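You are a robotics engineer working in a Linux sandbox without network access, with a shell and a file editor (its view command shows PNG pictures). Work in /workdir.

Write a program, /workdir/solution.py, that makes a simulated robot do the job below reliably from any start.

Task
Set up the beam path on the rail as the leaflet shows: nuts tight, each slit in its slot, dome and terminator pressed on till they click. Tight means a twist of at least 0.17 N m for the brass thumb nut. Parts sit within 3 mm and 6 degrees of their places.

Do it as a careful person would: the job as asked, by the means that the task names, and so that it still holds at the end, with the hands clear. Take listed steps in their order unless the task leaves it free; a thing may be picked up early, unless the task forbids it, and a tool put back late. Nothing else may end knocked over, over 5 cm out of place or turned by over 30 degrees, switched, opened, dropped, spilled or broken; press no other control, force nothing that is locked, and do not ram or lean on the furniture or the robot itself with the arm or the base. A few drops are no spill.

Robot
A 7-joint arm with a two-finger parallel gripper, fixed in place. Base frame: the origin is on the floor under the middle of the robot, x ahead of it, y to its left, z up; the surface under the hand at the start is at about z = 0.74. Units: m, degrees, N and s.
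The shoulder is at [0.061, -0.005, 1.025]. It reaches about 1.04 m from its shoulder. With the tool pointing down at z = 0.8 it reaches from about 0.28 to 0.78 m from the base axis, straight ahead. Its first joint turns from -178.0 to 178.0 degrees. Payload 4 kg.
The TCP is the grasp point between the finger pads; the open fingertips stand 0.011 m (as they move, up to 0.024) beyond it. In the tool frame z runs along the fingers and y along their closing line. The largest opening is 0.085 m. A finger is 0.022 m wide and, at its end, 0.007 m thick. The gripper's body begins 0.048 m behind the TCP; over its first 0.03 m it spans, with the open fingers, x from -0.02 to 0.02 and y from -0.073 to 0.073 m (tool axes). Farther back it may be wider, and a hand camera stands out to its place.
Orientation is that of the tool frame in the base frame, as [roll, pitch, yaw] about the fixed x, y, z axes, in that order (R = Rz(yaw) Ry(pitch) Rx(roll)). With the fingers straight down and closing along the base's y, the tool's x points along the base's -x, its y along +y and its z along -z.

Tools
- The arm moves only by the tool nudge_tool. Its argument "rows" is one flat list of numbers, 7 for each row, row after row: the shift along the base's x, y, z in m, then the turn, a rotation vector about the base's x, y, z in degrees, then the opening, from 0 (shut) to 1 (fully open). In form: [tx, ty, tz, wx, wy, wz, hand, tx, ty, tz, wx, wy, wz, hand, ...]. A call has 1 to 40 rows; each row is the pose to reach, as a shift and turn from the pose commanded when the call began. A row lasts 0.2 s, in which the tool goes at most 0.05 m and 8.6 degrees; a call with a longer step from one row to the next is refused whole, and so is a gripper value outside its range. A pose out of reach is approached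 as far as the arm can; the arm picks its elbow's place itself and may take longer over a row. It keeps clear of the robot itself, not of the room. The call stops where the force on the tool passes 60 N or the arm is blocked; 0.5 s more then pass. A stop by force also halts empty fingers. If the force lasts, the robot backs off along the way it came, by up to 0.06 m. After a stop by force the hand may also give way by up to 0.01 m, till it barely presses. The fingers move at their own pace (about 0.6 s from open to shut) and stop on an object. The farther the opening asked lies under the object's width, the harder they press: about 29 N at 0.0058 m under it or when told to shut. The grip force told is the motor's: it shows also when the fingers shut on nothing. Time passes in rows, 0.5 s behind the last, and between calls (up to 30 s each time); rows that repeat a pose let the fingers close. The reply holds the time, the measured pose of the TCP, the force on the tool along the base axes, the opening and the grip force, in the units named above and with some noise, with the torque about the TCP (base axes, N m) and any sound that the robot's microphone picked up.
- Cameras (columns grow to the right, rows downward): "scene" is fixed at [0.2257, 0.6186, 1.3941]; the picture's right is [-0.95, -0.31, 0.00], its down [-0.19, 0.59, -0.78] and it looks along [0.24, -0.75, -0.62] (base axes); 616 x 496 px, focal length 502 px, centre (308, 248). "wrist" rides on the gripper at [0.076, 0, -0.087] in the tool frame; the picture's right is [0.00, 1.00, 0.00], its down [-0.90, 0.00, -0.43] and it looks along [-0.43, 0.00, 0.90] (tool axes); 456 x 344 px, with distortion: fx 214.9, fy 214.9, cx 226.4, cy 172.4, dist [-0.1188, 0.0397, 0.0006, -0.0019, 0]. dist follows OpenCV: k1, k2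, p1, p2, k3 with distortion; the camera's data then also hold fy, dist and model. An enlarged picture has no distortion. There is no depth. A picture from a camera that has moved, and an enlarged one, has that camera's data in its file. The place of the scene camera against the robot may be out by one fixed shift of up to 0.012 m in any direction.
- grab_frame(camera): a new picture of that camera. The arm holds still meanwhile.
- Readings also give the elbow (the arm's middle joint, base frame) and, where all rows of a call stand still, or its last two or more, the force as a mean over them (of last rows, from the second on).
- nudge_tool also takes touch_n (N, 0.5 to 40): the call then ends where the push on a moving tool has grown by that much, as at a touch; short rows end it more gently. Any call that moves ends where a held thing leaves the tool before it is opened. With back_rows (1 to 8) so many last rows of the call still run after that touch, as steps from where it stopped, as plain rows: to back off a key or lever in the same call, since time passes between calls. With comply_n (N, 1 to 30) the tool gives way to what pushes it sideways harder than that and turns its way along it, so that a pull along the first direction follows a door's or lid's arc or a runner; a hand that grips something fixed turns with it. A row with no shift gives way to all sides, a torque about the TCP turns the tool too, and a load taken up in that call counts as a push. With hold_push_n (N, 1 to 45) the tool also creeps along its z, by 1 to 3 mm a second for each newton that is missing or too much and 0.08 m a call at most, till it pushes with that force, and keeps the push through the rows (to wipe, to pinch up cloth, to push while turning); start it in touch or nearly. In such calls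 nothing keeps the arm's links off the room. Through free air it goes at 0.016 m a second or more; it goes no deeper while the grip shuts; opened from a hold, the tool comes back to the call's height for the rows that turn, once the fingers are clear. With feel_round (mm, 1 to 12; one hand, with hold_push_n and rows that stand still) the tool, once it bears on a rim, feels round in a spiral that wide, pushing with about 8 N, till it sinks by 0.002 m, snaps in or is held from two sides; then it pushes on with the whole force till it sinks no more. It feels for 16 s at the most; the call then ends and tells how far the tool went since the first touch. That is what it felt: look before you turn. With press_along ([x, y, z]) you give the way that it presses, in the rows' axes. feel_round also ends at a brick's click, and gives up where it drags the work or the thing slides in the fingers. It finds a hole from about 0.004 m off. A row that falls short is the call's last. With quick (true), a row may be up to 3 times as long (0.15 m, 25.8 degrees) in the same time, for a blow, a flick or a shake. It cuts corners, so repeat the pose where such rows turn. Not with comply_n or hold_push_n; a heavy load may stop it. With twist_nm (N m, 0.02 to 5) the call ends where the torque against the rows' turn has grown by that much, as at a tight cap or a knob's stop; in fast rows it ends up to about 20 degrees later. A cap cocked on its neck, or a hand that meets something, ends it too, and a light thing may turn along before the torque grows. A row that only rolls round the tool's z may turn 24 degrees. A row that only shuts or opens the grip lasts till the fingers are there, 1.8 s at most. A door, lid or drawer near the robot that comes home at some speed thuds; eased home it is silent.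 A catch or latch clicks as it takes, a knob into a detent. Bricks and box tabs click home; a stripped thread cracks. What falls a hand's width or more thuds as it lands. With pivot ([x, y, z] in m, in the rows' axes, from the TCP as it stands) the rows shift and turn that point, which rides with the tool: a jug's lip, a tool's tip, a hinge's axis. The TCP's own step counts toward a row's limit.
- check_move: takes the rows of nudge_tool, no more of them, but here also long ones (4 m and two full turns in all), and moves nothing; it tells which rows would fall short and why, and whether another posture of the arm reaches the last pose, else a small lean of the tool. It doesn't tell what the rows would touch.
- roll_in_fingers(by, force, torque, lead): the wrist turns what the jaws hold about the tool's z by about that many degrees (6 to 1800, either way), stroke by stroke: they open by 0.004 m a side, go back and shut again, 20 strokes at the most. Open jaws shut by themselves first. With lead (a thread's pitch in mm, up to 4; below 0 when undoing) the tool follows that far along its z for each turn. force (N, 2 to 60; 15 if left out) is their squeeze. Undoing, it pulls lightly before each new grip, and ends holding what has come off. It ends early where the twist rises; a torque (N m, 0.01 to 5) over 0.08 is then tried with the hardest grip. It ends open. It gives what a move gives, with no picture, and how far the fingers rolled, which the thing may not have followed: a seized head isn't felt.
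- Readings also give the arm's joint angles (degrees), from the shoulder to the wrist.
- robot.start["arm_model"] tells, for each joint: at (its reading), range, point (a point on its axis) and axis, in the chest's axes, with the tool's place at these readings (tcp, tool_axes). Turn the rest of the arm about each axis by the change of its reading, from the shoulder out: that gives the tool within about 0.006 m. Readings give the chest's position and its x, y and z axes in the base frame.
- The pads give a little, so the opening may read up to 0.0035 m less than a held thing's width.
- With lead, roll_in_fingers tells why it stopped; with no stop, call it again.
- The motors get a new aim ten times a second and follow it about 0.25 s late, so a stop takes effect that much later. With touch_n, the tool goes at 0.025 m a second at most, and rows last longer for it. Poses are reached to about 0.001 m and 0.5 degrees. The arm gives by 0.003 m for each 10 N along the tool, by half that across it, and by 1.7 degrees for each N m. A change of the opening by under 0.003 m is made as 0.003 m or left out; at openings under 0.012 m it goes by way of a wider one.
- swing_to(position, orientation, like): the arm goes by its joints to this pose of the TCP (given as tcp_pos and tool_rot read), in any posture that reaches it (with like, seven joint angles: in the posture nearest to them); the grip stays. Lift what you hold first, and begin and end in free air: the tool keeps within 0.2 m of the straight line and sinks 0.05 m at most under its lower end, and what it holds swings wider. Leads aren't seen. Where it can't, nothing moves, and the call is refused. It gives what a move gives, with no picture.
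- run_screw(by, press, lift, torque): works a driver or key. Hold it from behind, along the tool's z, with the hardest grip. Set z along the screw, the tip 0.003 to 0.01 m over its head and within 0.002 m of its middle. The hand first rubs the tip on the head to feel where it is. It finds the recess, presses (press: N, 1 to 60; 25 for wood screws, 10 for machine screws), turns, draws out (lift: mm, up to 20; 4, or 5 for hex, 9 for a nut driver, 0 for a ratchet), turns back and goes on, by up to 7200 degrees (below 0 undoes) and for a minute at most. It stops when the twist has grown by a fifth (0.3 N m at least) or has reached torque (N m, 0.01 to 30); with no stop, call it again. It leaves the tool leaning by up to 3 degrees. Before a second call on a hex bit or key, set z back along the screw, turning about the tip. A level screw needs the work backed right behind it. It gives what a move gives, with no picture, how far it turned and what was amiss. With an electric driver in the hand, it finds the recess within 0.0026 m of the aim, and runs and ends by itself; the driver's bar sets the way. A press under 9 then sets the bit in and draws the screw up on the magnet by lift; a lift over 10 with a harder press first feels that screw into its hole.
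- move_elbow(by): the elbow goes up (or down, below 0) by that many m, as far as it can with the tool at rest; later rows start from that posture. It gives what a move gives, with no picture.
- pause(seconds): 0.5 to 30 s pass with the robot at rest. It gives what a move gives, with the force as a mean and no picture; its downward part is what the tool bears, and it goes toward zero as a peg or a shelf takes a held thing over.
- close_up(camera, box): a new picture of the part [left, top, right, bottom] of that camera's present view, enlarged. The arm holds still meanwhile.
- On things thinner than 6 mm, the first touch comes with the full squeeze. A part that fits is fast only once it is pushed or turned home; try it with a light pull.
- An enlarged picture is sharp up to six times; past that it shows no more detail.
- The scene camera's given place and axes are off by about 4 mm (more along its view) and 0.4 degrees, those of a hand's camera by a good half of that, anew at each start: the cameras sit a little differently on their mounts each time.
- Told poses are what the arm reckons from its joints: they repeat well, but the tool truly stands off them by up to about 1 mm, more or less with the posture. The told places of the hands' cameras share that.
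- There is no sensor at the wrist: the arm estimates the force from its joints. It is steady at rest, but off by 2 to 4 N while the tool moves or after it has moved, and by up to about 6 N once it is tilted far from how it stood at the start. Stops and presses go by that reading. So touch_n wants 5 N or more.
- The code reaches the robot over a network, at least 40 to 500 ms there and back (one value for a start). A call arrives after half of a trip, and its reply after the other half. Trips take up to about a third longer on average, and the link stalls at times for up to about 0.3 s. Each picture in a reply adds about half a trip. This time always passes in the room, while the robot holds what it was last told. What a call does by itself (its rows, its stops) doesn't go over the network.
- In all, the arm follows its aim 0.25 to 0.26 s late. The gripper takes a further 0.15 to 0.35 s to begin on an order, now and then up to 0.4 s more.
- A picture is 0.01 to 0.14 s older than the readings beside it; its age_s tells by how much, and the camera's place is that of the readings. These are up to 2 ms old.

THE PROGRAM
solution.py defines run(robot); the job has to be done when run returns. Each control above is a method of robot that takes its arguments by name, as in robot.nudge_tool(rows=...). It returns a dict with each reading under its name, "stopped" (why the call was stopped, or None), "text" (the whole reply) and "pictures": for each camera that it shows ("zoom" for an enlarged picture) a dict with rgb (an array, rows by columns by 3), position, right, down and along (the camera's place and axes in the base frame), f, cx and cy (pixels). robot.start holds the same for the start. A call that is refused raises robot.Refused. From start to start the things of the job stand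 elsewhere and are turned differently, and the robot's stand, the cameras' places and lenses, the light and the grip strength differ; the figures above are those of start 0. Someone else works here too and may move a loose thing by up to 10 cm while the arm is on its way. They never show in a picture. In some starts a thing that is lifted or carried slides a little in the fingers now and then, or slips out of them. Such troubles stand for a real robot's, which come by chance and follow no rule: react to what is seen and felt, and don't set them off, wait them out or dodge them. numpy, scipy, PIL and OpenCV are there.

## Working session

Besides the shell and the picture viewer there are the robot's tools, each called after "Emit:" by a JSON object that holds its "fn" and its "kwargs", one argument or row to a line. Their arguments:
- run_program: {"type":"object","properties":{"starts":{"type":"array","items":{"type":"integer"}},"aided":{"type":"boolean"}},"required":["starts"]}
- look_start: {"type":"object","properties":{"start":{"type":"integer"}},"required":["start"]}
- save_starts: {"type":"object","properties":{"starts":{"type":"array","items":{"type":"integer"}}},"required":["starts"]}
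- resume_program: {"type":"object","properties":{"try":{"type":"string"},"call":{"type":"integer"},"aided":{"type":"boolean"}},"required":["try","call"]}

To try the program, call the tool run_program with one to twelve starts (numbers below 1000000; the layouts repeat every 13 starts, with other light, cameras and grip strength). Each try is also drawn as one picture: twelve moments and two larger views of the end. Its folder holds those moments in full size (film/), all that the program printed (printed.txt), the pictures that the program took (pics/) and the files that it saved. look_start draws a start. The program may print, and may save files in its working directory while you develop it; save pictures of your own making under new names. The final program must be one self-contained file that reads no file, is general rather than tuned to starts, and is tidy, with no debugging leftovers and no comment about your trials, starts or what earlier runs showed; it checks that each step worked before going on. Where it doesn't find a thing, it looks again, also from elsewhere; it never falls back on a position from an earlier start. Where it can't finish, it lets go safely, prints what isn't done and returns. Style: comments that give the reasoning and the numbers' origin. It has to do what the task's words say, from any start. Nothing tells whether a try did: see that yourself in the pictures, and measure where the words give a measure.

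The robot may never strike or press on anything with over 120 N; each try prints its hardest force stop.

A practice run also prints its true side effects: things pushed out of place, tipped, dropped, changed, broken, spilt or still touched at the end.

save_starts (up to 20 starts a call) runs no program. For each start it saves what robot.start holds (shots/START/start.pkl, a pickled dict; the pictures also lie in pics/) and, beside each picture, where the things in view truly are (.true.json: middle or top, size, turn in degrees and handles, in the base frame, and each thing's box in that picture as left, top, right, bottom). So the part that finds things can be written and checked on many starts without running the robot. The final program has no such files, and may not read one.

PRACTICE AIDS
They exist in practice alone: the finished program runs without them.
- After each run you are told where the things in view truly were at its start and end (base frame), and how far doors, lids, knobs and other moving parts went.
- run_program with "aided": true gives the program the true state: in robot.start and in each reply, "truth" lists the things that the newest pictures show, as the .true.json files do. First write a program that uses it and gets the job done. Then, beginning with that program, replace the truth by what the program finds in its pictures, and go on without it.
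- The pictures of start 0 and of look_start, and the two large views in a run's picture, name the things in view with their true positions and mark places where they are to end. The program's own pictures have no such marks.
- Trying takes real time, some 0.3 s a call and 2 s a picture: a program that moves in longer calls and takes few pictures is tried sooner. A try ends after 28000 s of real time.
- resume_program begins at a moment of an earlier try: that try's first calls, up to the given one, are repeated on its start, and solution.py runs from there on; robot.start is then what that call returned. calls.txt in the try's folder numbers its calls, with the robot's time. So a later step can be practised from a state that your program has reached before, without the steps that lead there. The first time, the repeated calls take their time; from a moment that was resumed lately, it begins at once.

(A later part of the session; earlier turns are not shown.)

```bash
cd /workdir && sed -n 270,520p dev/src/h_job.py
```

```text
            highest = 0.0105 if seat.kind == "nut" else max(plan.short + 0.004, seat.shorts[-1] * MM)
            return not touched or (arm.load.T - goal)[2, 3] < highest

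        # The hand is drawn half a millimetre too large, and that room may be used up if the part lies off the plan.
        plan = next(filter(None, (plan_putting(arm.held, arm.grip, self.seat_pose(seat) @ symmetries(seat.kind),
                                               Surroundings(bench, arm.load, 0, least), seat.shorts) for least in (0.3, -0.4))), None)
        if plan is None:
            raise Trouble(f"the {seat.kind} part can't be put in as it is held")
        # The first look is from above the tube's lamp, the highest thing on the rail, in case the rail was moved.
        high = self.over(plan.goal, max(bench.rail.T[2, 3] + 0.1 - plan.goal[2, 3], seat.entry + 0.02))
        arm.travel(high if np.isfinite(strain(high, 165)) else self.over(plan.goal, 0.055), bench.room())
        goal = self.look_at_seat(seat, 0.22)
        for _ in range(2):
            arm.line(self.over(goal, seat.entry + 0.008))
            goal = self.look_at_seat(seat, 2.4 * arm.held.shape.radius + 0.06)
            arm.line(self.over(goal, seat.entry + 0.003))
            log("  lined up", mm((arm.load.T - goal)[:3, 3] @ bench.rail.T[:3, :3]), "joints", arm.joints, "force", arm.force)  # dev
            if lowered():
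                return plan.opening
            arm.feel_round()
            log("  felt round", arm.text.split("]]")[-1].replace("\n", " ; "))  # dev
            if lowered():
                return plan.opening
            arm.withdraw((self.over(goal, seat.entry + 0.008) - arm.tool)[2, 3] * UP)
        raise Trouble(f"the {seat.kind} part does not go in")

    # -- fastening

    def screw_down(self, seat):
        """Run the held nut down its stud in strokes, tighten it and leave it. Tells whether it got tight."""
        arm, start = self.arm, self.arm.aim
        seated, room = self.over(self.nearest_pose(seat, arm.load.T), 0), self.bench.room()
        height, opening = max((start - seated)[2, 3], 0), NUT_WIDTH + 7

        def reach(way):
            """How far the hand may roll: next to the detector its knuckles leave some 55 degrees in all."""
            for angle in range(5, 80, 5):
                tool = seated @ flat_pose(0, 0, 0, way * angle)
                if min(room.gap(hand_at(tool, w), MM) for w in (NUT_WIDTH, opening)) < MM or np.isinf(strain(tool, 160)):
                    return way * (angle - 5)
            return way * 75

        def rolled(first, last):
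            """Rows from one angle to another, both included, as deep as the nut has got. More than 12 degrees a row
            would outrun the last joint, and the arm would then swing its elbow and stray from the stud."""
            tool = shifted(start, -min(turned / 360 * NUT_PITCH * MM, height) * UP)
            return [tool @ flat_pose(0, 0, 0, a) for a in np.linspace(first, last, math.ceil(abs(last - first) / 12) + 1)]

        def strokes(first, count):
            """Turn the nut on, open, go back and shut again."""
            forth, back = rolled(first, high), rolled(high, low)
            arm.follow((forth + back[:1] + back + back[-1:]) * count, ([0] * (len(forth) + 1) + [opening] * len(back) + [0]) * count)
            log("  turned", turned, "width", arm.opening, "force", arm.force, arm.stopped)  # dev
            if arm.stopped or abs(arm.opening - NUT_WIDTH) > 2:
                self.bench.forget(nut)
                self.back_out(opening, "the nut did not take the thread")
            return count * max(high - first - 2, 0)         # the pads lose 2 degrees in taking up the load

        low, high = reach(-1), reach(1)
        log("  sector", low, high, "height", mm(height))  # dev
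        if high - low < 20:
            raise Trouble("there is no room to turn the nut")
        nut, turned, tight = self.release(), 0, False
        to_go = min(NUT_DEGREES, height / (NUT_PITCH * MM) * 360)
        per_call = 20 // (len(rolled(low, high)) + 1)       # a call takes 40 rows
        turned += strokes(0, 1)
        while not tight and turned < to_go + 900:
            turned += strokes(low, int(np.clip(math.ceil((to_go - turned) / (high - low)), 1, per_call)))
            if turned >= to_go:
                # The twist reading wanders as the wrist turns, so only a stop that comes at once counts.
                reply = arm.call("roll_in_fingers", by=20, lead=NUT_PITCH, torque=NUT_TORQUE)
                log("  roll", turned, arm.text.split("]]")[-1].replace("\n", " ; "), heading((inverse(start) @ arm.tool)[:3, 0]))  # dev
                arm.aim, arm.asked = arm.tool, arm.opening
                tight = "torque" in (arm.stopped or "") and reply.get("fingers rolled", 0) < 9
                if not tight:
                    arm.move(leg(arm.aim, rolled(low, low)[0], 0.01, 8, eased=False))
                    arm.fingers(0)
        arm.withdraw(0.05 * UP)
        return nut, tight

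    def press_held(self):
        """Press the held part on till it clicks, with no more than the pads can pass on (some 28 N)."""
        for newtons in (16, 24):
            if "snap" not in self.arm.heard:
                self.arm.feel(shifted(self.arm.aim, -0.02 * UP), newtons, 1 * MM)
                log("  pressed", newtons, self.arm.heard, self.arm.load.T[2, 3])  # dev
        return "snap" in self.arm.heard

    def press_on_top(self, part):
        """Press a part home with the shut fingertips, as hard as the stiffest push fits need (45 N)."""
        arm, room = self.arm, self.bench.room(part)
        top = part.centre + (part.shape.high - part.shape.centre)[2] * UP
        tools = np.array([pose(top + fingertip(0) * MM * UP, leaning((0, 0, 0), yaw)) for yaw in range(0, 360, 15)])
        best = cheapest(lambda tool: (0 if room.gap(hand_at(tool, 0), 0.005) >= 0.005 else np.inf, None), tools, strain(tools))
        if best is None:
            raise Trouble(f"the top of the {part.name} part is out of reach")
        arm.travel(backed(tools[best[1]], 0.03), self.bench.room(), 0)
        if not arm.feel(backed(tools[best[1]], -0.008), 6):
            arm.withdraw(0.05 * UP)
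            self.bench.forget(part)
            raise Trouble(f"the {part.name} part was not felt")
        for newtons in (30, 45):
            if "snap" not in arm.heard:
                arm.follow([arm.aim] * 12, hold_push_n=newtons)
                log("  pressed on top", newtons, arm.force, arm.heard, arm.stopped)  # dev
        if "snap" not in arm.heard:         # it may have clicked in a go that was broken off, and pictures can't tell
            print(f"Not sure: the {part.name} part gave no click under the hardest press.")
        arm.withdraw(0.06 * UP)

    # -- the steps

    def check(self, seat, part):
        """Look whether a part that was let go sits in its seat; if one picture leaves a doubt, from all sides."""
        bench = self.bench
        part.T = self.nearest_pose(seat, part.T)
        view = self.eyes.close(part.centre, 2.4 * part.shape.radius + 0.06)
        bench.refit_rail([view])
        part.T = goal = self.nearest_pose(seat, part.T)
        if not (bench.confirm(part, [view], (0.7, 0.7, 1.5)) and self.sits(seat, part, -0.6 * MM)):
            part.T = goal
            bench.inspect(part, anew=False)

    def adopt(self, seat):
        """Count the part that sits in a seat as mounted, if it is as fast as it has to be."""
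        part = self.resting_in(seat)
        if part and self.sits(seat, part) and (seat.fast or seat.kind not in ("nut",) + CLICKING):
            self.bench.loose.remove(part)
            self.bench.mounted.append(part)
            seat.part = part

    def work_on(self, seat):
        """One go at a seat: it gets the part in, or fastens it, or moves something aside, or finds the part."""
        arm, bench = self.arm, self.bench
        if arm.held:
            self.park(doubtful=True)
        if self.rail_lost:
            bench.find_rail()
            self.rail_lost = False
        if all(t.name != seat.kind for t in bench.loose) and not bench.hunt(seat.kind):
            raise Stuck(f"the {seat.kind} part is nowhere to be seen")
        bench.catch_up()
        self.adopt(seat)
        if seat.part or all(t.name != seat.kind for t in bench.loose):
            return
        part, arm.heard = self.resting_in(seat), ""
        if part is None:
            thing, plan, direct = self.choose(seat)
            self.take(thing, plan)
            if not direct:
                return self.park()
            opening, seat.fast = self.insert(seat), False
            if seat.kind in CLICKING:
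                seat.fast = self.press_held()
            if seat.kind != "nut":
                part = self.let_go(opening)
        elif seat.kind == "nut":
            plan = self.plan_for(seat, part, Surroundings(bench, part))
            if plan is None:
                raise Trouble("the nut on its stud can't be reached")
            self.grasp(part, plan)
        else:
            self.press_on_top(part)
            seat.fast = True
        if seat.kind == "nut":
            part, seat.fast = self.screw_down(seat)
        self.check(seat, part)

    def fill(self, seat):
        self.dead_ends.clear()
        for _ in range(20):
            self.adopt(seat)
            if seat.part:
                return
            save_state(self, seat.kind) if not self.arm.held else None  # dev
            try:
                self.work_on(seat)
            except Trouble as trouble:
                print(f"Trying again: {trouble}.")
                log("TROUBLE", trouble)  # dev
                if isinstance(trouble, Slipped):
                    self.bench.forget(trouble.load)
        self.adopt(seat)
        if seat.part is None:
            raise Stuck(f"{seat} could not be mounted")

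    def review(self):
        """Look the whole rail over. What later work has put out of its seat counts as loose again."""
        bench = self.bench
        views = bench.scan(bench.rail.centre, 0.2, [apply(bench.rail.T, (x, -0.015, 0.04)) for x in (-0.14, -0.03, 0.08, 0.17)])
        bench.refit_rail(views)
        for seat in self.seats[len(STATIONS):]:         # the carriers are held by their nuts
            part = seat.part
            if not (bench.confirm(part, closest_views(views, part.centre, part.shape.radius)) and self.sits(seat, part)):
                log("REVIEW doubts", seat)  # dev
                bench.mounted.remove(part)
                bench.loose.append(part)
                seat.part = None
                bench.inspect(part, anew=False)
                self.adopt(seat)

    def do(self):
        for tries_left in (2, 1, 0):
            try:
                self.bench.survey()
                break
            except Trouble as trouble:
                if not tries_left:
                    raise Stuck(trouble) from None
        for _ in range(3):
            for seat in self.seats:
                self.fill(seat)
            self.review()
            if all(seat.part for seat in self.seats):
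                return

    def stand_clear(self):
        """Put down whatever is held, at worst on what lies right under it, and lift the open hand away."""
        arm = self.arm
        for _ in range(2):
            with contextlib.suppress(Trouble):
                if arm.held:
                    self.park()
        if arm.held:
            if not arm.feel(shifted(arm.aim, (TABLE - arm.aim[2, 3]) * UP), 6):
                raise Stuck(f"there is nowhere to put the {arm.held.name} part down")
            self.let_go(arm.grip + 10)
        arm.withdraw(max(TABLE + 0.22 - arm.tool[2, 3], 0.01) * UP)
        arm.fingers(WIDE_OPEN)


def run(robot):
    job = Job(robot)
    for stage in (job.do, job.stand_clear):
        try:
            stage()
        except (Trouble, Stuck) as reason:
            print(f"Stopped: {reason}.")
    for seat in job.seats:
        if seat.part is None:
            print(f"Not done: {seat}.")
    if all(seat.part for seat in job.seats):
        print("The beam path is set up.")
```

```bash
cd /workdir && cat dev/src/f_world.py
```

```text
# ------------------------------------------------------------------ the wrist camera

class Eyes:
    """Takes pictures with the wrist camera, and finds places to take them from."""

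    def __init__(self, arm):
        self.arm, self.mount = arm, Mount(2.3 * MM, 0.25)
        self.lens = arm.robot.start["pictures"]["wrist"]
        self.in_tool = inverse(arm.tool) @ camera_pose(self.lens)
        self.size = np.array(self.lens["rgb"].shape[1::-1])
        self.station, self.shift = arm.tool, np.zeros(3)

    def _view(self, picture):
        if max(apart(self.station, self.arm.tool)) > 0.5 or apart(self.station, self.arm.tool)[0] > 0.002:
            self.station, self.shift = self.arm.tool, np.zeros(3)
        return View(picture, self.mount, [hand_at(self.arm.tool, self.arm.opening, True)], self.shift)

    def wide(self):
        return self._view(self.arm.call("grab_frame", camera="wrist")["pictures"]["wrist"])

    def close(self, point, width, across=0.0, down=0.0):
        """An enlarged picture that is some metres wide at a point, shifted by across and down (m) from it."""
        q = apply(inverse(self.arm.tool @ self.in_tool @ self.mount.error), point) + [across, down, 0]
        xy = q[:2] / max(q[2], 0.05)
        middle = xy / (1 + 0.11 * min(xy @ xy, 1)) * self.lens["f"] + [self.lens["cx"], self.lens["cy"]]    # barrel lens
        half = self.size / 2 * np.clip(width / np.linalg.norm(q) * self.lens["f"] / self.size[0], 1 / 6, 0.95)
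        middle = np.clip(middle, half, self.size - half)
        box = np.r_[middle - half, middle + half].round(1).tolist()
        return self._view(self.arm.call("close_up", camera="wrist", box=box)["pictures"]["zoom"])

    def stations(self, point, distance, count, room, blinds):
        """Tool poses from which the camera sees a point steeply, clear of the fingers, and from different sides."""
        aim = self.in_tool[:3, :3] @ unit(np.array([0, -0.2, 1]))
        leans = [np.zeros(3)] + [turn(UP, a) @ [np.radians(t), 0, 0] for t in (14, 28) for a in range(0, 360, 45)]
        R = np.array([leaning(lean, yaw) for lean in leans for yaw in range(0, 360, 20)])
        tools = np.array([pose(point - r @ (self.in_tool[:3, 3] + distance * aim), r) for r in R])
        rays = R @ aim
        cost = strain(tools) + ((angle_between(rays, -UP) - 28) / 8) ** 2 + (angle_between(R[:, :, 2], -UP) / 30) ** 2
        chosen, crowding = [], angle_between(R[:, :, 0], self.arm.tool[:3, 0]) / 120
        while len(chosen) < count and np.isfinite(cost.min()):
            k = np.argmin(cost + crowding)
            cost[k] = np.inf
            if (room.gap(hand_at(tools[k], WIDE_OPEN), 0.03) >= 0.03
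                    and not hidden_by(blinds, point[None] + 0.015 * UP, apply(tools[k], self.in_tool[:3, 3]))[0]):
                crowding = crowding * bool(chosen) + (np.maximum(48 - angle_between(rays, rays[k]), 0) / 10) ** 2
                chosen.append(tools[k])
        return sorted(chosen, key=lambda tool: abs(wrist_roll(posture(tool)[0]) - self.arm.joints[6]))


def table_colour(views):
    """The colour of the commonest pale, even surface at the bench's height within the arm's reach."""
    ground = np.array([turn(UP, a) @ [r, 0, TABLE] for r in np.arange(0.35, 0.8, 0.02) for a in range(0, 360, 2)])
    colours = []
    for view in views:
        pixels = view.project(ground)
        pixels = pixels[view.inside(pixels, 30) & ~hidden_by(view.hand, ground, view.eye)]
        change = np.hypot(*(np.abs(sample(g, pixels)).mean(1) for g in view.gradient))
        colours.append(sample(cv2.blur(view.rgb, (3, 3)), pixels)[change < 2.5])
    colours = np.vstack(colours).astype(float)
    colour = np.median(colours[colours.sum(1) > 0.72 * np.percentile(colours.sum(1), 95)], 0)     # the floor is about half as bright
    for _ in range(3):
        colour = np.median(colours[np.abs(colours / colour - 1).max(1) < 0.12], 0)
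    return colour


# ------------------------------------------------------------------ what lies where

# In the order in which they are looked for: what is found first can't be mistaken for what follows.
LARGE = {"teal": 1, "silver": 1, "detector": 1, "stage": 1, "screen": 1}
SMALL = {"red": 1, "blue": 1, "green": 1, "purple": 1, "orange": 2, "powder": 1, "dome": 1, "yellow": 1, "nut": 4,
         "terminator": 1, "white": 1}
# Likeness: a right pose scores over 0.43 from close by; a right part in a wrong pose, 0.2 to 0.4.
SURE, LIKELY, POSSIBLE = 0.43, 0.36, 0.22
# The likeness that tells these from chance fits when seen from high up. The parts on the dark mat hide half of its colour.
LANDMARKS = {"rail": 0.46, "tray": 0.38, "mat": 0.22, "leaflet": 0.42}


class Bench:
    """What is known of the things on the bench, and the ways to look at them."""

    def __init__(self, arm):
        self.arm, self.eyes = arm, Eyes(arm)
        self.rail = self.tray = self.mat = self.bare_table = None
        self.furniture, self.loose, self.mounted, self.last_seen = [], [], [], {}
        self.failed_grasps, self.phantoms = [], []      # tool poses; parts that were seen but not felt
        self.rail_support = 0.42                        # a right fit shows 0.5 to 0.95 of the rail's edges
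        self.unsought = set()                           # the kinds that may have gone astray since the last search

    def things(self, *but):
        return [t for t in [self.rail, self.tray, self.mat] + self.mounted + self.loose if t not in but]

    def room(self, *but):
        return Room(self.things(*but) + self.furniture)

    def in_the_open(self, points):
        """Which points lie in no furniture, give or take its margin. The leaflet's drawings look much like the parts."""
        return np.min([np.ones(len(points))] + [thing.distance(points) for thing in self.furniture], 0) > -0.008

    def missing(self, kind):
        held = [self.arm.held] if self.arm.held else []
        return {**LARGE, **SMALL}[kind] - sum(t.name == kind for t in self.loose + self.mounted + held)

    def forget(self, thing):
        self.last_seen[thing.name] = thing
        self.unsought.add(thing.name)
        for group in (self.loose, self.mounted):
            if thing in group:
                group.remove(thing)

    def last_poses(self, kind):
        return [self.last_seen[kind].T] if kind in self.last_seen else []

    def overview(self):
        """Sweep the camera high over the bench and find the large things; if one is missed, sweep back between the first stops."""
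        arm, views = self.arm, []
        arm.start_afresh()
        for widest, share in ((90, 1), (105, 0.7)):
            for azimuth in np.arange(widest, -widest - 1, -30) * math.copysign(1, arm.tool[1, 3]):
                arm.line(lookout(azimuth), 0.04)
                arm.raise_elbow()
                views.append(self.eyes.wide())
            self.eyes.mount.table_colour = table_colour(views)
            maps, found = Maps(views, (-0.6, -1.05), (1.1, 1.05), 6 * MM), []
            table = ndimage.median_filter(maps.get("table", 0), 3) > 55
            # The bench top is its bare patches with the gaps between them closed; the floor beside it is as dark as the rail.
            maps.allowed = ndimage.distance_transform_edt(ndimage.distance_transform_edt(~table) * maps.step < 0.16) * maps.step > 0.16
            for kind in LANDMARKS:
                found.append(find_upright(kind, maps, views, [TABLE + RAIL_HEIGHT * MM * (kind == "rail")], found)[0])
            log("overview", [(t.name, round(t.likeness, 2), t.T[:2, 3], round(heading(t.T[:3, 0]))) for t in found])  # dev
            if all(t.likeness > share * LANDMARKS[t.name] for t in found):
                self.rail, self.tray, self.mat, leaflet = found
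                self.furniture = [Thing("easel", SHAPES["easel"], leaflet.T)]
                self.furniture += [Thing(kind, SHAPES[kind], self.tray.T) for kind in ("cart", "basket")]
                self.bare_table = np.dstack([maps.ground, ndimage.distance_transform_edt(table) * maps.step])[::3, ::3].reshape(-1, 4)
                return views
        raise Trouble("the rail, the two trays and the leaflet were not all found")

    def survey(self):
        """Find everything, and how the camera truly sits on the hand."""
        views = self.overview()
        places = sorted([(self.tray.centre, 0.22), (self.mat.centre, 0.17)], key=lambda p: np.linalg.norm(p[0] - self.arm.tool[:3, 3]))
        scans = [self.scan(*place) for place in places]
        views += scans[0] + scans[1]
        # Known to lie flat on the bench, these three fix the camera's height as well.
        for reaches in ((5, 4, 3, 2), (1.4, 1, 0.7, 0.5)):
            fit([Tether(t, (8, 8, 0.05), (0.03, 0.03, 2)) for t in self.things()], views, reaches, mounts=[self.eyes.mount])
        log("mount", mm(self.eyes.mount.error[:3, 3]), np.degrees(to_twist(self.eyes.mount.error)[3:]))  # dev
        for (centre, half), scan in sorted(zip(places, scans), key=lambda pair: pair[0][1]):
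            self.take_stock(scan, centre, half + 0.05, SMALL if half > 0.2 else LARGE)
        self.settle_doubts([t for t in self.loose if t.name in SMALL], POSSIBLE)

    def scan(self, centre, half, points=()):
        """Enlarged pictures of a square of the bench, or only of some points in it, from three sides."""
        def tiles(size):                    # 35 mm of overlap: every part shows whole, or nearly, in one
            count = math.ceil((2 * half - 0.035) / (size - 0.035))
            return (np.arange(count) - (count - 1) / 2) * min(size - 0.035, 2 * half / count)

        width, views, room = min(0.24, 3 * half), [], self.room()
        for tool in self.eyes.stations(centre, 0.36 if half > 0.08 else 0.26, 3, room, self.furniture + [self.rail]):
            try:
                self.arm.travel(tool, room, WIDE_OPEN)
            except Trouble:
                log("no way to a station")  # dev
                continue
            views += ([self.eyes.close(point, 0.2) for point in points]
                      or [self.eyes.close(centre, width, across, down) for across in tiles(width) for down in tiles(0.754 * width)])
        if len(by_station(views)) < 2:
            raise Trouble("a place on the bench can't be seen from two sides")
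        return views

    def confirm(self, thing, views, give=(1.5, 1.5, 0.4)):
        """Refit a thing that should still rest where it was, and tell whether it does."""
        refitted, others = thing.at(thing.T), neighbours_of(thing, self.things())
        refit(Tether(refitted, give if len(views) == 1 else 1.5, (1.5, 1.5, 3)), views, others)
        score = likeness(refitted, views, others)
        log("confirm", thing.name, "was", thing.likeness, "now", score, "moved", mm(refitted.centre - thing.centre), apart(refitted.T, thing.T)[1])  # dev
        snap("confirm %s %.2f" % (thing.name, score), views[0], [refitted], others)  # dev
        support, length = edge_support(refitted, views, others, 0.45 * MM)     # metal seen at a slant loses its colour
        log("  edges", support, length)  # dev
        if score > 0.75 * min(thing.likeness, SURE) or support * length / (length + 30) > 0.62:
            thing.T = refitted.T
            return True
        return False

    def bareness(self, points):
        """How far round some points the bench top was bare at first."""
        return self.bare_table[KDTree(self.bare_table[:, :2]).query(points[:, :2])[1], 3]

    def newly_covered(self, maps):
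        """Up to two places where something unknown and large now hides bench top that was bare."""
        level = round(0.02 / maps.step)
        points = maps.ground.reshape(-1, 3) + level * maps.step * UP
        bare = (self.bareness(points) > 0.01) & (np.min([t.distance(points) for t in self.room().things], 0) > 0.012)
        covered = (np.float32(maps.get("clear", level)) - maps.get("table", level)) * bare.reshape(maps.allowed.shape)
        covered, spots = ndimage.gaussian_filter(covered, 0.012 / maps.step).ravel(), []
        while covered.max() > 30 and len(spots) < 2:        # percent
            spots.append(points[covered.argmax()])
            log("  covered", covered.max(), spots[-1])  # dev
            covered *= np.linalg.norm(points - spots[-1], axis=1) > 0.06
        return spots

    def take_stock(self, views, centre, half, kinds):
        """Check the parts known to lie in a scanned square, and look in it for the missing ones."""
        def shown(thing):
            return [v for v in closest_views(views, thing.centre, thing.shape.radius) if v.shows(thing.centre, 0.01)]

        def unclaimed(thing, rivals):
            return all(self.in_the_open(apply(thing.T, thing.shape.feelers))) and all(
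                np.linalg.norm(thing.centre - t.centre) > (0.011 if t.name == thing.name else 0.005)
                for t in self.loose + self.mounted + rivals)

        def rating(thing):                  # the less of a thing shows, the more easily it fits by chance
            return thing.likeness * min(shares_shown(thing, views).sum() / 1.6, 1) ** 0.5 * unclaimed(thing, [])

        @functools.cache
        def by_outline(kind):
            hints = self.newly_covered(maps) if kind in LARGE else []
            return [find_by_outline(kind, maps, views, self.things(), self.last_poses(kind), hints, rating)]

        def candidates(kind):
            if kind in LARGE:
                return by_outline(kind)
            found, sure, spare = [], [], 5 if kind in ("white", "terminator") else 2        # their colours are common ones
            for spot in itertools.islice(votes.peaks(MARK.get(kind, kind), self.things() + self.furniture[:1]), 14):
                if len(sure) == self.missing(kind) or len(found) - len(sure) > spare:
                    break
                if all(t.distance(spot[None])[0] > 0.006 for t in sure + self.things() if t.name == kind):
                    thing = best_pose(kind, spot, views, self.things() + sure, self.last_poses(kind))
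                    found += [thing] * unclaimed(thing, sure)
                    sure = [t for t in found if t.likeness > SURE + 0.05]
            return found

        def accept(found, least):
            log("  candidates", [(t.name, round(t.likeness, 2)) for t in found]) if found else None  # dev
            for thing in sorted(found, key=lambda t: -t.likeness):
                thing.likeness = likeness(thing, closest_views(views, thing.centre, 0.03), self.things())
                if self.missing(thing.name) and thing.likeness > least and unclaimed(thing, self.phantoms * (thing.likeness < SURE)):
                    self.loose.append(thing)
                    new.append(thing)

        for thing in list(self.loose):
            if len(shown(thing)) >= 2 and not self.confirm(thing, shown(thing)):
                self.forget(thing)
        low, high = np.r_[centre[:2] - half, TABLE + 0.003], np.r_[centre[:2] + half, TABLE + 0.11]
        maps, votes, new = Maps(views, low, high, 2.5 * MM), Votes(views, low, high), []
        maps.allowed = self.in_the_open(maps.ground.reshape(-1, 3)).reshape(maps.allowed.shape)
        # What is sure comes first. It then masks its own colours and excuses what it hides, and the rest compete.
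        for kind in filter(self.missing, kinds):
            accept(candidates(kind), SURE + 0.05)
        for kind in filter(self.missing, kinds):        # its colour may be turned away, or lost against what it lies on
            accept(by_outline(kind), SURE + 0.05)
        accept([thing for kind in filter(self.missing, kinds) for thing in candidates(kind)], POSSIBLE)
        for thing in new:
            near, others = closest_views(views, thing.centre, 0.03) or views, neighbours_of(thing, self.things())
            fit([Tether(thing, 1, 3)], near, (0.7, 0.45), others)
            thing.likeness = likeness(thing, near, others)
            if sum(shares_shown(thing, views) > 0.7) < 2:
                thing.likeness = min(thing.likeness, SURE - 0.05)       # what only one side shows may fit by chance
            log("found", thing.name, thing.likeness, thing.centre, "tilt", round(angle_between(thing.T[:3, 2], UP)))  # dev
            snap("found %s %.2f" % (thing.name, thing.likeness), near[0], [thing], self.things())  # dev
        return new

    def inspect(self, thing, anew=True):
        """Look at a part from close by, and work out its pose anew: at once, or if it is not as thought."""
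        centre = thing.centre
        views = self.scan(centre, thing.shape.radius + 0.012)
        if anew:
            self.forget(thing)
        return self.take_stock(views, centre, thing.shape.radius + 0.03, [thing.name])

    def reconsider(self, thing, least):
        """Inspect a part, and drop it as a chance fit if it then stays under a likeness or can't be seen from close by.
        Gives what was dropped."""
        last_seen, poor = dict(self.last_seen), [thing]
        with contextlib.suppress(Trouble):
            poor = [t for t in self.inspect(thing) if t.likeness < least]
        self.loose = [t for t in self.loose if t not in poor]
        self.last_seen.update(last_seen)
        return poor

    def settle_doubts(self, finds, least):
        for thing in finds:
            if thing in self.loose and thing.likeness < SURE:
                self.reconsider(thing, least)

    def hunt(self, kind, most=None):
        """Look for a missing part in at most so many places: round where it was last seen, then ever farther off,
        and last of all there once more, content with a poorer likeness. Tells whether it was found."""
        start = self.last_seen.get(kind, self.mat if kind in LARGE else self.tray).centre
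        spots = self.bare_table[(self.bare_table[:, 3] > 0.02) & (np.hypot(*self.bare_table[:, :2].T) < 0.9), :3]
        spots, places = np.vstack([start, self.rail.centre, self.tray.centre, self.mat.centre, spots]), []
        while len(spots):
            places.append((spots[np.linalg.norm(spots - start, axis=1).argmin()], 0.15, LIKELY))
            spots = spots[np.linalg.norm((spots - places[-1][0])[:, :2], axis=1) > 0.16]
        places.insert(3, (start, 0.07, LIKELY))
        wanted = self.missing(kind)
        for centre, half, least in (places + [(start, 0.15, POSSIBLE)])[:most]:
            log("hunt", kind, centre)  # dev
            centre = np.r_[centre[:2], TABLE + 0.03]
            with contextlib.suppress(Trouble):
                self.settle_doubts(self.take_stock(self.scan(centre, half), centre, half + 0.04, {**LARGE, **SMALL}), least)
            if self.missing(kind) < wanted:
                return True
        return False

    def catch_up(self):
        """Look nearby for whatever has gone astray, even if it isn't needed yet: it may lie in the way."""
        for kind in filter(self.missing, sorted(self.unsought)):
            self.hunt(kind, 4)
        self.unsought.clear()

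    def on_rail(self, thing):
        shape = self.rail.shape
        return bool(np.all(np.abs(self.rail.local(thing.centre) - shape.centre)[:2] < (shape.high - shape.centre)[:2]))

    def free_spots(self, near):
        """Bare places on the bench, well within reach and far from other things: the best first."""
        spots = self.bare_table[(self.bare_table[:, 3] > 0.045) & (np.abs(np.hypot(*self.bare_table[:, :2].T) - 0.53) < 0.17), :3]
        clear = np.min([t.distance(spots + 0.01 * UP) for t in self.room().things], 0)
        cost = (np.maximum(0.1 - clear, 0) / 0.01 + np.linalg.norm(spots - near, axis=1) / 0.1
                + np.abs(np.hypot(*spots[:, :2].T) - 0.53) / 0.05)
        while len(spots):
            spot = spots[cost.argmin()]
            yield spot
            far = np.linalg.norm(spots - spot, axis=1) > 0.1
            spots, cost = spots[far], cost[far]

    def assembly(self):
        """The rail and all that is mounted on it, as one thing."""
        return Thing("rail", Shape.joined([(t.shape, inverse(self.rail.T) @ t.T) for t in [self.rail] + self.mounted]), self.rail.T)

    def refit_rail(self, views, others=(), give=1.2):
        """Fit the assembly, and tell whether it was within some times the give (mm) of where it should be."""
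        whole, others = self.assembly(), self.things(self.rail, *self.mounted) + list(others)
        # It lies flat on the bench; the room in height and tilt is for the arm's told pose, which errs with the posture.
        whole.T = flat_pose(*whole.T[:2, 3], TABLE + RAIL_HEIGHT * MM, heading(whole.T[:3, 0]))
        refit(Tether(whole, (give, give, 0.5), (0.12, 0.12, give / 3)), views, others, 900, give)
        # Its long sides would fit just as well after a shift along them.
        support = min(edge_support(whole, views, others, 0.5 * MM, way)[0] for way in (None, whole.T[:3, 0]))
        log("rail support", support, "moved", mm(whole.centre - apply(self.rail.T, whole.shape.centre)), apart(whole.T, self.rail.T)[1])  # dev
        if support > self.rail_support:
            self.move_rail(whole.T)
        return support > self.rail_support

    def find_rail(self):
        """Find the rail again after it was shifted."""
        centre, whole = self.rail.centre, self.assembly()
        views = self.scan(centre, 0.24)
        maps = Maps(views, centre[:2] - 0.2, centre[:2] + 0.2, 4 * MM)
        found = find_upright("rail", maps, views, [self.rail.T[2, 3]], self.loose, model=whole.shape)[0]
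        log("find rail", found.likeness, mm(found.centre - whole.centre))  # dev
        if found.likeness > POSSIBLE:
            self.move_rail(found.T)
        self.refit_rail(views)
        if np.linalg.norm(self.rail.centre - centre) < 3 * MM:      # a false alarm: this camera shows fewer edges
            self.rail_support *= 0.75

    def move_rail(self, T):
        change = T @ inverse(self.rail.T)
        for thing in [self.rail] + self.mounted:
            thing.T = change @ thing.T
```

```bash
cd /workdir && cat dev/off.py && cat dev/dev.py && sed -n 1,141p dev/src/b_models.py
```

```text
# offline helpers: exec the sources and dev hooks
import sys,glob,json,os,pickle,time
for _f in sorted(glob.glob('/workdir/dev/src/*.py'))+['/workdir/dev/dev.py']: exec(compile(open(_f).read(),_f,'exec'))
os.makedirs('/tmp/off',exist_ok=True);_LOG['dir']='/tmp/off'
def calls(run):
    out=[];f=open(glob.glob(f'/workdir/runs/{run}*')[0]+'/calls.pkl','rb')
    while True:
        try: out.append(pickle.load(f))
        except EOFError: return out
class Replay:
    class Refused(Exception): pass
    class End(BaseException): pass
    def __init__(s,run,at=0):
        s.c=calls(run);s.start=s.c[0][2];s.k=at
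    def __getattr__(s,name):
        def call(**a):
            s.k+=1
            if s.k>=len(s.c): raise s.End('end of record')
            n,b,r=s.c[s.k]
            if n!=name: raise s.End(f'call {s.k}: recorded {n}, asked {name}')
            if isinstance(r,str): raise s.Refused(r)
            _LOG['calls']+=1
            return r
        return call
def views_of(run,mount=None,kinds=('grab_frame','close_up')):
    rb=Replay(run);arm=Arm(rb);eyes=Eyes(arm);V=[]
    if mount: eyes.mount=mount
    for k,(n,a,r) in enumerate(rb.c[1:],1):
        if isinstance(r,str): continue
        if 'tcp_pos' in r: arm._read(r)
        if n in kinds:
            v=eyes._view(list(r['pictures'].values())[0]);v.k=k;v.tool=arm.tool;V.append(v)
    return V,eyes
NAMES={'orange foil':'orange','red div':'red','yellow beam':'yellow','blue guard':'blue','green rec':'green','white beta':'white','purple att':'purple','pink powder':'powder','brass thumb':'nut',
       'silver slit':'silver','sample stage':'stage','teal slit':'teal','strip det':'detector','brass scatter':'screen','alignment rail':'rail'}
def truth(L):
    """(kind, centre, yaw, tilt) of what the true files list for a layout"""
    out=[]
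    for f in sorted(glob.glob(f'/workdir/shots/{L%13}/pics/*true.json')+glob.glob(f'/workdir/shots/{L%13+13}/pics/*true.json')):
        d=json.load(open(f));d=d if isinstance(d,list) else d.get('things',d)
        for t in d:
            k=[v for n,v in NAMES.items() if t['name'].startswith(n)]
            if k and 'centre' in t and not any(o[0]==k[0] and np.linalg.norm(o[1]-t['centre'])<0.004 for o in out): out.append((k[0],np.array(t['centre']),t.get('yaw',0),t.get('tilt',0)))
    return out
def pack(views):
    ids=[id(v.shift) for v in views]
    return [dict(rgb=v.rgb,f=v.f,cx=v.c[0]+.5,cy=v.c[1]+.5,position=v.told[:3,3],right=v.told[:3,0],down=v.told[:3,1],along=v.told[:3,2],station=ids.index(id(v.shift)),shift=v.shift,hand=v.hand[0].T) for v in views]
def unpack(pics,mount):
    sh={};return [View(p,mount,[hand_at(p['hand'],85,True)],sh.setdefault(p['station'],p['shift'].copy())) for p in pics]
def load_bench(name):
    d=pickle.load(open(f'/workdir/dev/bench/{name}.pkl','rb'));m=Mount(2.3*MM,.25);m.error,m.table_colour=d['mount']
    return d['L'],unpack(d['small'],m),unpack(d['large'],m),[Thing(n,SHAPES[n],T) for n,T in d['fixed']]
BENCH=sorted(os.path.basename(f)[:-4] for f in glob.glob('/workdir/dev/bench/*.pkl'))
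# development hooks: logging, overlays, snapshots (never part of the final program)
import pickle as _pickle, time as _time, os as _os
np.set_printoptions(precision=3, suppress=True, linewidth=200)
_LOG = dict(calls=0, t0=_time.time(), clock=0.0, n=0, dir='.')
def log(*a):
    with open(_LOG['dir'] + '/log.txt', 'a') as f:
        print('[%d %.0fs]' % (_LOG['calls'], _time.time() - _LOG['t0']), *[('%.3g' % x if isinstance(x, float) else x) for x in a], file=f)
def mm(x): return np.round(np.asarray(x) / MM, 1)
def overlay(v, things, others=(), sc=1, label=''):
    im = cv2.resize(v.rgb[..., ::-1], None, fx=sc, fy=sc, interpolation=cv2.INTER_CUBIC)
    for t in things:
        for tr in traces_of(t, [v], list(others) + list(things), 1500):
            tr.measure(max(0.35 * MM, 0.7 * v.pixel_size(t.centre)))
            for q, f in zip(tr.pixels, tr.found): cv2.circle(im, tuple(np.round(((q + 0.5) * sc - 0.5) * 16).astype(int)), 12, (0, 255, 0) if f > 0.4 else (0, 0, 255), -1, cv2.LINE_AA, 4)
    cv2.putText(im, label, (3, 12), 0, 0.45, (0, 255, 255), 1); return im
def snap(label, v, things, others=()):
    _LOG['n'] += 1
    cv2.imwrite(_LOG['dir'] + '/o%03d_%02d_%s.jpg' % (_LOG['calls'], _LOG['n'] % 100, label.split()[0]), overlay(v, things, others, label='%d %s' % (_LOG['calls'], label)), [1, 88])
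def sheet(ims, cols, out='/workdir/pics/m.png'):
    h = max(i.shape[0] for i in ims); w = max(i.shape[1] for i in ims); M = np.zeros((-(-len(ims) // cols) * h, cols * w, 3), np.uint8)
    for k, i in enumerate(ims): M[k // cols * h:k // cols * h + i.shape[0], k % cols * w:k % cols * w + i.shape[1]] = i
    cv2.imwrite(out, M)
class Recorder:
    def __init__(s, robot):
        s.robot, s.start, s.Refused = robot, robot.start, robot.Refused
        s.f = open('calls.pkl', 'ab'); _pickle.dump(('start', {}, robot.start), s.f); s.f.flush()
    def __getattr__(s, name):
        def call(**a):
            try: r = getattr(s.robot, name)(**a)
            except s.Refused as e:
                log('REFUSED', name, e); _pickle.dump((name, a, str(e)), s.f); s.f.flush(); raise
            _LOG['calls'] += 1; _pickle.dump((name, a, r), s.f); s.f.flush()
            with open('calls.log', 'a') as f:
                print(_LOG['calls'], name, {k: (len(v) // 7 if k == 'rows' else np.round(v, 3).tolist() if not isinstance(v, str) else v) for k, v in a.items()}, '|', r.get('text', '').replace('\n', ' ; ') if name not in ('close_up', 'grab_frame') else '', file=f)
            return r
        return call
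def save_state(job, tag):
    b = job.bench; ts = lambda L: [(t.name, t.T, t.likeness) for t in L]
    _pickle.dump(dict(fixed=ts([b.rail, b.tray, b.mat]), furniture=ts(b.furniture), loose=ts(b.loose), mounted=ts(b.mounted), last=ts(b.last_seen.values()), bare=b.bare_table,
                      fast=[s.fast for s in job.seats], seats=[b.mounted.index(s.part) if s.part in b.mounted else None for s in job.seats], mount=(job.eyes.mount.error, job.eyes.mount.table_colour), lens=job.eyes.lens, in_tool=job.eyes.in_tool, asked=job.arm.asked, calls=_LOG['calls']),
                 open(_LOG['dir'] + '/state%03d.pkl' % _LOG['calls'], 'wb'))
    log('STATE', tag)
def load_state(robot, path):
    d = _pickle.load(open(path, 'rb'))
    def ts(L):
        out = [Thing(n, SHAPES[n], T) for n, T, _ in L]
        for t, x in zip(out, L): t.likeness = x[2]
        return out
    start = robot.start
    if 'tcp_pos' not in start:
        f = open(_os.path.dirname(path) + '/calls.pkl', 'rb'); R = []
        try:
            while True: R.append(_pickle.load(f)[2])
        except EOFError: pass
        R = [r for r in R if not isinstance(r, str)]; first = int(open(_os.path.dirname(path) + '/first.txt').read()) if _os.path.exists(_os.path.dirname(path) + '/first.txt') else 0
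        start = [r for r in R[:d['calls'] - first + 1] if 'tcp_pos' in r][-1]
    open(_LOG['dir'] + '/first.txt', 'w').write(str(d['calls']))
    robot.start = {**start, 'pictures': {'wrist': d['lens']}}
    job = Job(robot); b = job.bench
    b.rail, b.tray, b.mat = ts(d['fixed']); b.furniture, b.loose, b.mounted, b.last_seen, b.bare_table = ts(d['furniture']), ts(d['loose']), ts(d['mounted']), {t.name: t for t in ts(d['last'])} if isinstance(d['last'], list) else {}, d['bare']
    for s, k in zip(job.seats, d['seats']): s.part = None if k is None else b.mounted[k]
    for s, k in zip(job.seats, d.get('fast', [])): s.fast = k
    job.eyes.mount.error, job.eyes.mount.table_colour = d['mount']; job.eyes.in_tool = d['in_tool']; job.arm.asked = d['asked']; _LOG['calls'] = d['calls']
    return job
def keep(tag, view, tool, held, load, others, opening):
    with open(_LOG['dir'] + '/keep.pkl', 'ab') as f:
        _pickle.dump(dict(tag=tag, call=_LOG['calls'], name=held.name, tool=tool, start=held.T, fitted=inverse(tool) @ load.T, base=held.likeness, opening=opening, others=[(o.name, o.T) for o in others],
                          picture=dict(rgb=view.rgb, f=view.f, cx=view.c[0] + 0.5, cy=view.c[1] + 0.5, position=view.told[:3, 3], right=view.told[:3, 0], down=view.told[:3, 1], along=view.told[:3, 2]),
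                          mount=(view.mount.error, view.mount.table_colour)), f)

# ------------------------------------------------------------------ the hand

def fingertip(opening):
    """How far (mm) the tips stand beyond the TCP: they swing on 57.5 mm links, 11 mm when open."""
    return 11.0 + math.sqrt(57.5 ** 2 - (opening / 2 - 5.5) ** 2) - 44.0


@functools.cache
def hand_shape(opening, in_sight=False):
    """The gripper, its camera and the wrist in the tool frame, at an opening in whole mm; or only what the camera sees of them."""
    h, tip = opening / 2, fingertip(opening)
    links = [  # half width, outline (y, z): pad, its backing, knuckle, inner link, outer link
        (11.0, [(h, tip), (h + 7, tip), (h + 7, tip - 38), (h, tip - 38)]),
        (9.0, [(h + 7, tip - 9), (h + 14, tip - 12), (h + 14, tip - 40), (h + 7, tip - 40)]),
        (13.5, [(h + 1, tip - 37), (h + 14, tip - 34), (h + 31, tip - 45), (h + 30, tip - 56), (h + 2, tip - 49)]),
        (19.5, [(h + 2, tip - 42), (h + 9, tip - 38), (h + 14, tip - 46), (19, -80), (8, -76)]),
        (19.5, [(h + 19, tip - 50), (h + 27, tip - 45), (h + 32, tip - 51), (60 + h / 4, -86), (56, -96), (28, -88)])]
    solids = [[(x, side * y, z) for x in (-half, half) for y, z in outline]
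              for side in (1, -1) for half, outline in links]
    solids.append(turned([(36, -62), (44, -80), (44, -140)], sides=12) * [0.88, 1, 1])     # the body
    if not in_sight:                        # the camera, its plug, its bracket and the wrist
        solids += [block(62, 96, -15, 15, -125, -91), block(-58, -36, -22, 22, -135, -83),
                   block(30, 75, -47, 47, -185, -146), turned([(41, -140), (48, -350)], sides=12)]
    return Shape([("dark", corners) for corners in solids], spacing=12)


def hand_at(tool, opening, in_sight=False):
    return Thing("hand", hand_shape(int(round(opening)), in_sight), tool)


# ------------------------------------------------------------------ the job's parts
# All sizes are in mm, measured by fitting these models to close pictures from several sides.
# On the rail and its carriers x runs from the tube to the detector, and y from the studs to the pins.

TABLE = 0.740
STUD_Y, PIN_Y, FOOT = -58.4, 31.1, 8.0
STATIONS = {"silver": -103.1, "stage": -5.8, "teal": 91.6, "detector": 181.6}
SLOTS = (-33.6, -8.5, 15.0, 38.7)           # of the silver holder; the teal one is its mirror image
SOCKET_Y, LAMP_X, RAIL_HEIGHT = 48.1, -192.8, 19.5
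WINDOWS = {"orange": 14.0, "red": 0.6, "yellow": 8.0, "blue": 1.0, "green": 6.0, "white": 12.0, "purple": 10.0}


def slit_shape(colour):
    """A steel plate with a dark window, under a coloured cap. The orange cassettes are thicker."""
    plate, cap = (7.95, 8.0) if colour == "orange" else (2.0, 4.5)
    half = WINDOWS[colour] / 2
    window = [[(side * plate, y, 16 + z) for y, z in ((-10, -half), (10, -half), (10, half), (-10, half))] for side in (1, -1)]
    return Shape([(colour, block(-cap, cap, -15, 15, 32.1, 46, 1.3)), ("grey", block(-plate, plate, -14.8, 14.8, 0.2, 32.1))],
                 patches=[("dark" if half > 1 else "grey", w, (side, 0, 0)) for w, side in zip(window, (1, -1))])


def carrier_shape(colour, solids, lines, hollows, foot_end=40.0):
    holes = [(circle(3.7, FOOT, 0, y, 12), UP, 0.0) for y in (STUD_Y, PIN_Y)]
    return Shape([(colour, block(-13, 13, -70, foot_end, 0, FOOT))] + solids, holes + lines, 3.0, hollows=hollows)


def holder_shape(colour, mirror):
    lines, hollows = [], []
    for k, x in enumerate(np.multiply(SLOTS, mirror)):
        half = 3.7 if k else 9.8
        lines += mouth(oblong(x, 0, half, 16.9, 48), oblong(x, 0, half - 1.2, 15.7, 46.8))
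        hollows.append(block(x - half, x + half, -16.9, 16.9, FOOT, 52))
    return carrier_shape(colour, [(colour, block(-48, 48, -22, 22, FOOT, 48))], lines, hollows)


def stage_shape():
    solids = [("bright", turned([(23.7, 19.5), (23.7, 29)], sides=32)), ("bright", turned([(9, FOOT), (9, 19.5)], sides=8)),
              ("bright", block(-8.8, 8.8, SOCKET_Y - 8.8, SOCKET_Y + 8.8, FOOT, 27))]
    lines = (mouth(circle(20.1, 29, sides=32), circle(18.6, 27.5, sides=32))
             + mouth(oblong(0, SOCKET_Y, 6.9, 6.9, 27), oblong(0, SOCKET_Y, 5.9, 5.9, 26)))
    hollows = [turned([(20.1, 22), (20.1, 33)]), block(-6.9, 6.9, SOCKET_Y - 6.9, SOCKET_Y + 6.9, FOOT, 31)]
    return carrier_shape("bright", solids, lines, hollows, foot_end=57.5)


def detector_shape():
    solids = [("grey", block(-20.5, 20, -23, 23, FOOT, 62, 3)), ("grey", block(20, 25.8, -20, 20, 16, 58)),
              ("grey", turned([(7.9, 62), (7.9, 70)]))]
    return carrier_shape("bright", solids, mouth(circle(5.4, 70), circle(4.4, 69)), [turned([(5.4, 60), (5.4, 74)])])


def rail_shape():
    """Its origin lies in the top face, under the beam."""
    solids = [("slate", block(-217.5, 217.5, -80, 44.5, -16, 0)), ("cream", block(-216.2, -169.8, -30, 30, -4, 70, 5)),
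              ("brass", turned([(11, 0), (11, 3), (7, 8)], sides=12)[:, ::-1] + [-170, 0, 35]),
              ("dark", turned([(8.4, 70), (8.4, 76.5), (7, 78)], LAMP_X, 0, 16)),
              ("grey", turned([(4, 78), (4, 83), (1.5, 86)], LAMP_X, 0, 12))]
    for x in STATIONS.values():
        solids += [("grey", turned([(2.7, 0), (2.7, 16), (2, 16.6)], x, STUD_Y, 12)),
                   ("grey", turned([(2.9, 0), (2.9, 7.7), (1.5, 10.2)], x, PIN_Y, 12))]
    return Shape(solids, spacing=4.0)


def tray_shape():
    """The cream tray: two racks, four pegs for the nuts and a ring for the terminator."""
    solids = [("cream", block(-109.8, 109.8, -99.4, 99.4, 0, 8)), ("grey", turned([(8, 8), (8, 15.8)], -30.3, -55.2, 16))]
    solids += [("grey", turned([(2.3, 8), (2.3, 16.7)], -76.2, y, 10)) for y in (-74.3, -24.6, 25.1, 74.8)]
    lines, hollows = [(circle(4.8, 15.8, -30.3, -55.2, 12), UP, 0.0)], [turned([(4.8, 8), (4.8, 20)], -30.3, -55.2, 12)]
    for x in (26.6, 82.6):
        solids.append(("grey", block(x - 20.9, x + 20.9, -76, 76, 8, 24.5)))
        for y, half in ((59.7, 2.6), (19.9, 8.7), (-19.9, 2.6), (-59.7, 2.6)):
            lines.append((oblong(x, y, 15.7, half, 24.5), UP, 0.0))
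            hollows.append(block(x - 15.7, x + 15.7, y - half, y + half, 10, 28))
    return Shape(solids, lines, 3.0, hollows=hollows)


def leaflet_shape():
    """The sheet leans back by 29 degrees. Its drawings of the rail tell it from other pale things."""
    R = turn((0, 1, 0), 29.2)
    drawings = [("dark", [(-74, 26), (-197, 26), (-197, 61), (-74, 61)])]
    for colour, y, z in (("dark", 197, 211), ("grey", 62, 208), ("grey", -74, 211), ("grey", 197, 28), ("dark", 62, 39)):
        drawings.append((colour, [(y, z), (y - 116, z - 19), (y - 124, z + 4), (y - 18, z + 22)]))
    return Shape([("bright", block(0, 2, -210.6, 210.6, 0, 303.5) @ R.T)], spacing=8,
                 patches=[(colour, np.c_[np.zeros(4), corners] @ R.T, -R[:, 0]) for colour, corners in drawings])


SHAPES = {colour: slit_shape(colour) for colour in WINDOWS}
SHAPES.update(
    silver=holder_shape("bright", 1), teal=holder_shape("teal", -1), stage=stage_shape(), detector=detector_shape(),
    rail=rail_shape(), tray=tray_shape(),
    screen=Shape([("dark", block(-5, 5, -5, 5, 0, 50, 0.8)), ("brass", block(-1.4, 1.4, -62, -5, 33, 49))], spacing=2.0),
    nut=Shape([("brass", turned([(12.4, 5.1), (12.4, 15)], sides=32)), ("brass", turned([(7.3, 0), (7.3, 5.1)]))],
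              patches=[("bore", circle(4.2, 15, sides=12), UP), ("bore", circle(4.2, 0, sides=12), -UP)],
              hollows=[turned([(3.5, -3), (3.5, 18)], sides=12)], round_about_z=True),
    powder=Shape([("grey", turned([(17.5, 0), (17.5, 14)], sides=36))], patches=[("pink", circle(11.6, 14), UP)],
                 round_about_z=True),
    dome=Shape([("amber", turned([(12.4, 0), (12.4, 15.3), (11, 20.9), (6.3, 23.6), (0.5, 24.4)], sides=32))],
               [(circle(9, 0), -UP, 0.0)], hollows=[turned([(9, -3), (9, 20)])], round_about_z=True),
    terminator=Shape([("dark", turned([(7, 6.7), (7.6, 7.3), (7.6, 24), (5.8, 25.8)])),
                      ("brass", turned([(3.2, 0), (3.9, 0.7), (3.9, 6.7)], sides=16))], spacing=1.2, round_about_z=True))

# Things to keep clear of. The cart stands in the bench's notch and the basket at its far end; both
# are drawn in the frame of the cream tray, which is fixed to the bench.
SHAPES.update(
    leaflet=leaflet_shape(),
    mat=Shape([("navy", block(-148.8, 148.8, -90.3, 90.3, 0, 8)), ("grey", block(49, 65, -20, -4, 8, 24))], spacing=6,
              patches=[("bright", oblong(-141, 0, 6, 50, 8), UP)], hollows=[block(50, 64, -19, -5, 8, 28)]),
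    easel=Shape([("white", [(x, y, z) for y in (-222, 222) for x, z in ((-5, 0), (143, 280), (175, 280), (260, 0))])], spacing=8),
    cart=Shape([("grey", turned([(14, -30), (14, 160)], 150, -91, 12)), ("grey", block(150, 600, -560, -91, -30, 125))], spacing=8),
    basket=Shape([("white", block(257, 553, 587, 819, 0, 95))], spacing=8))
```

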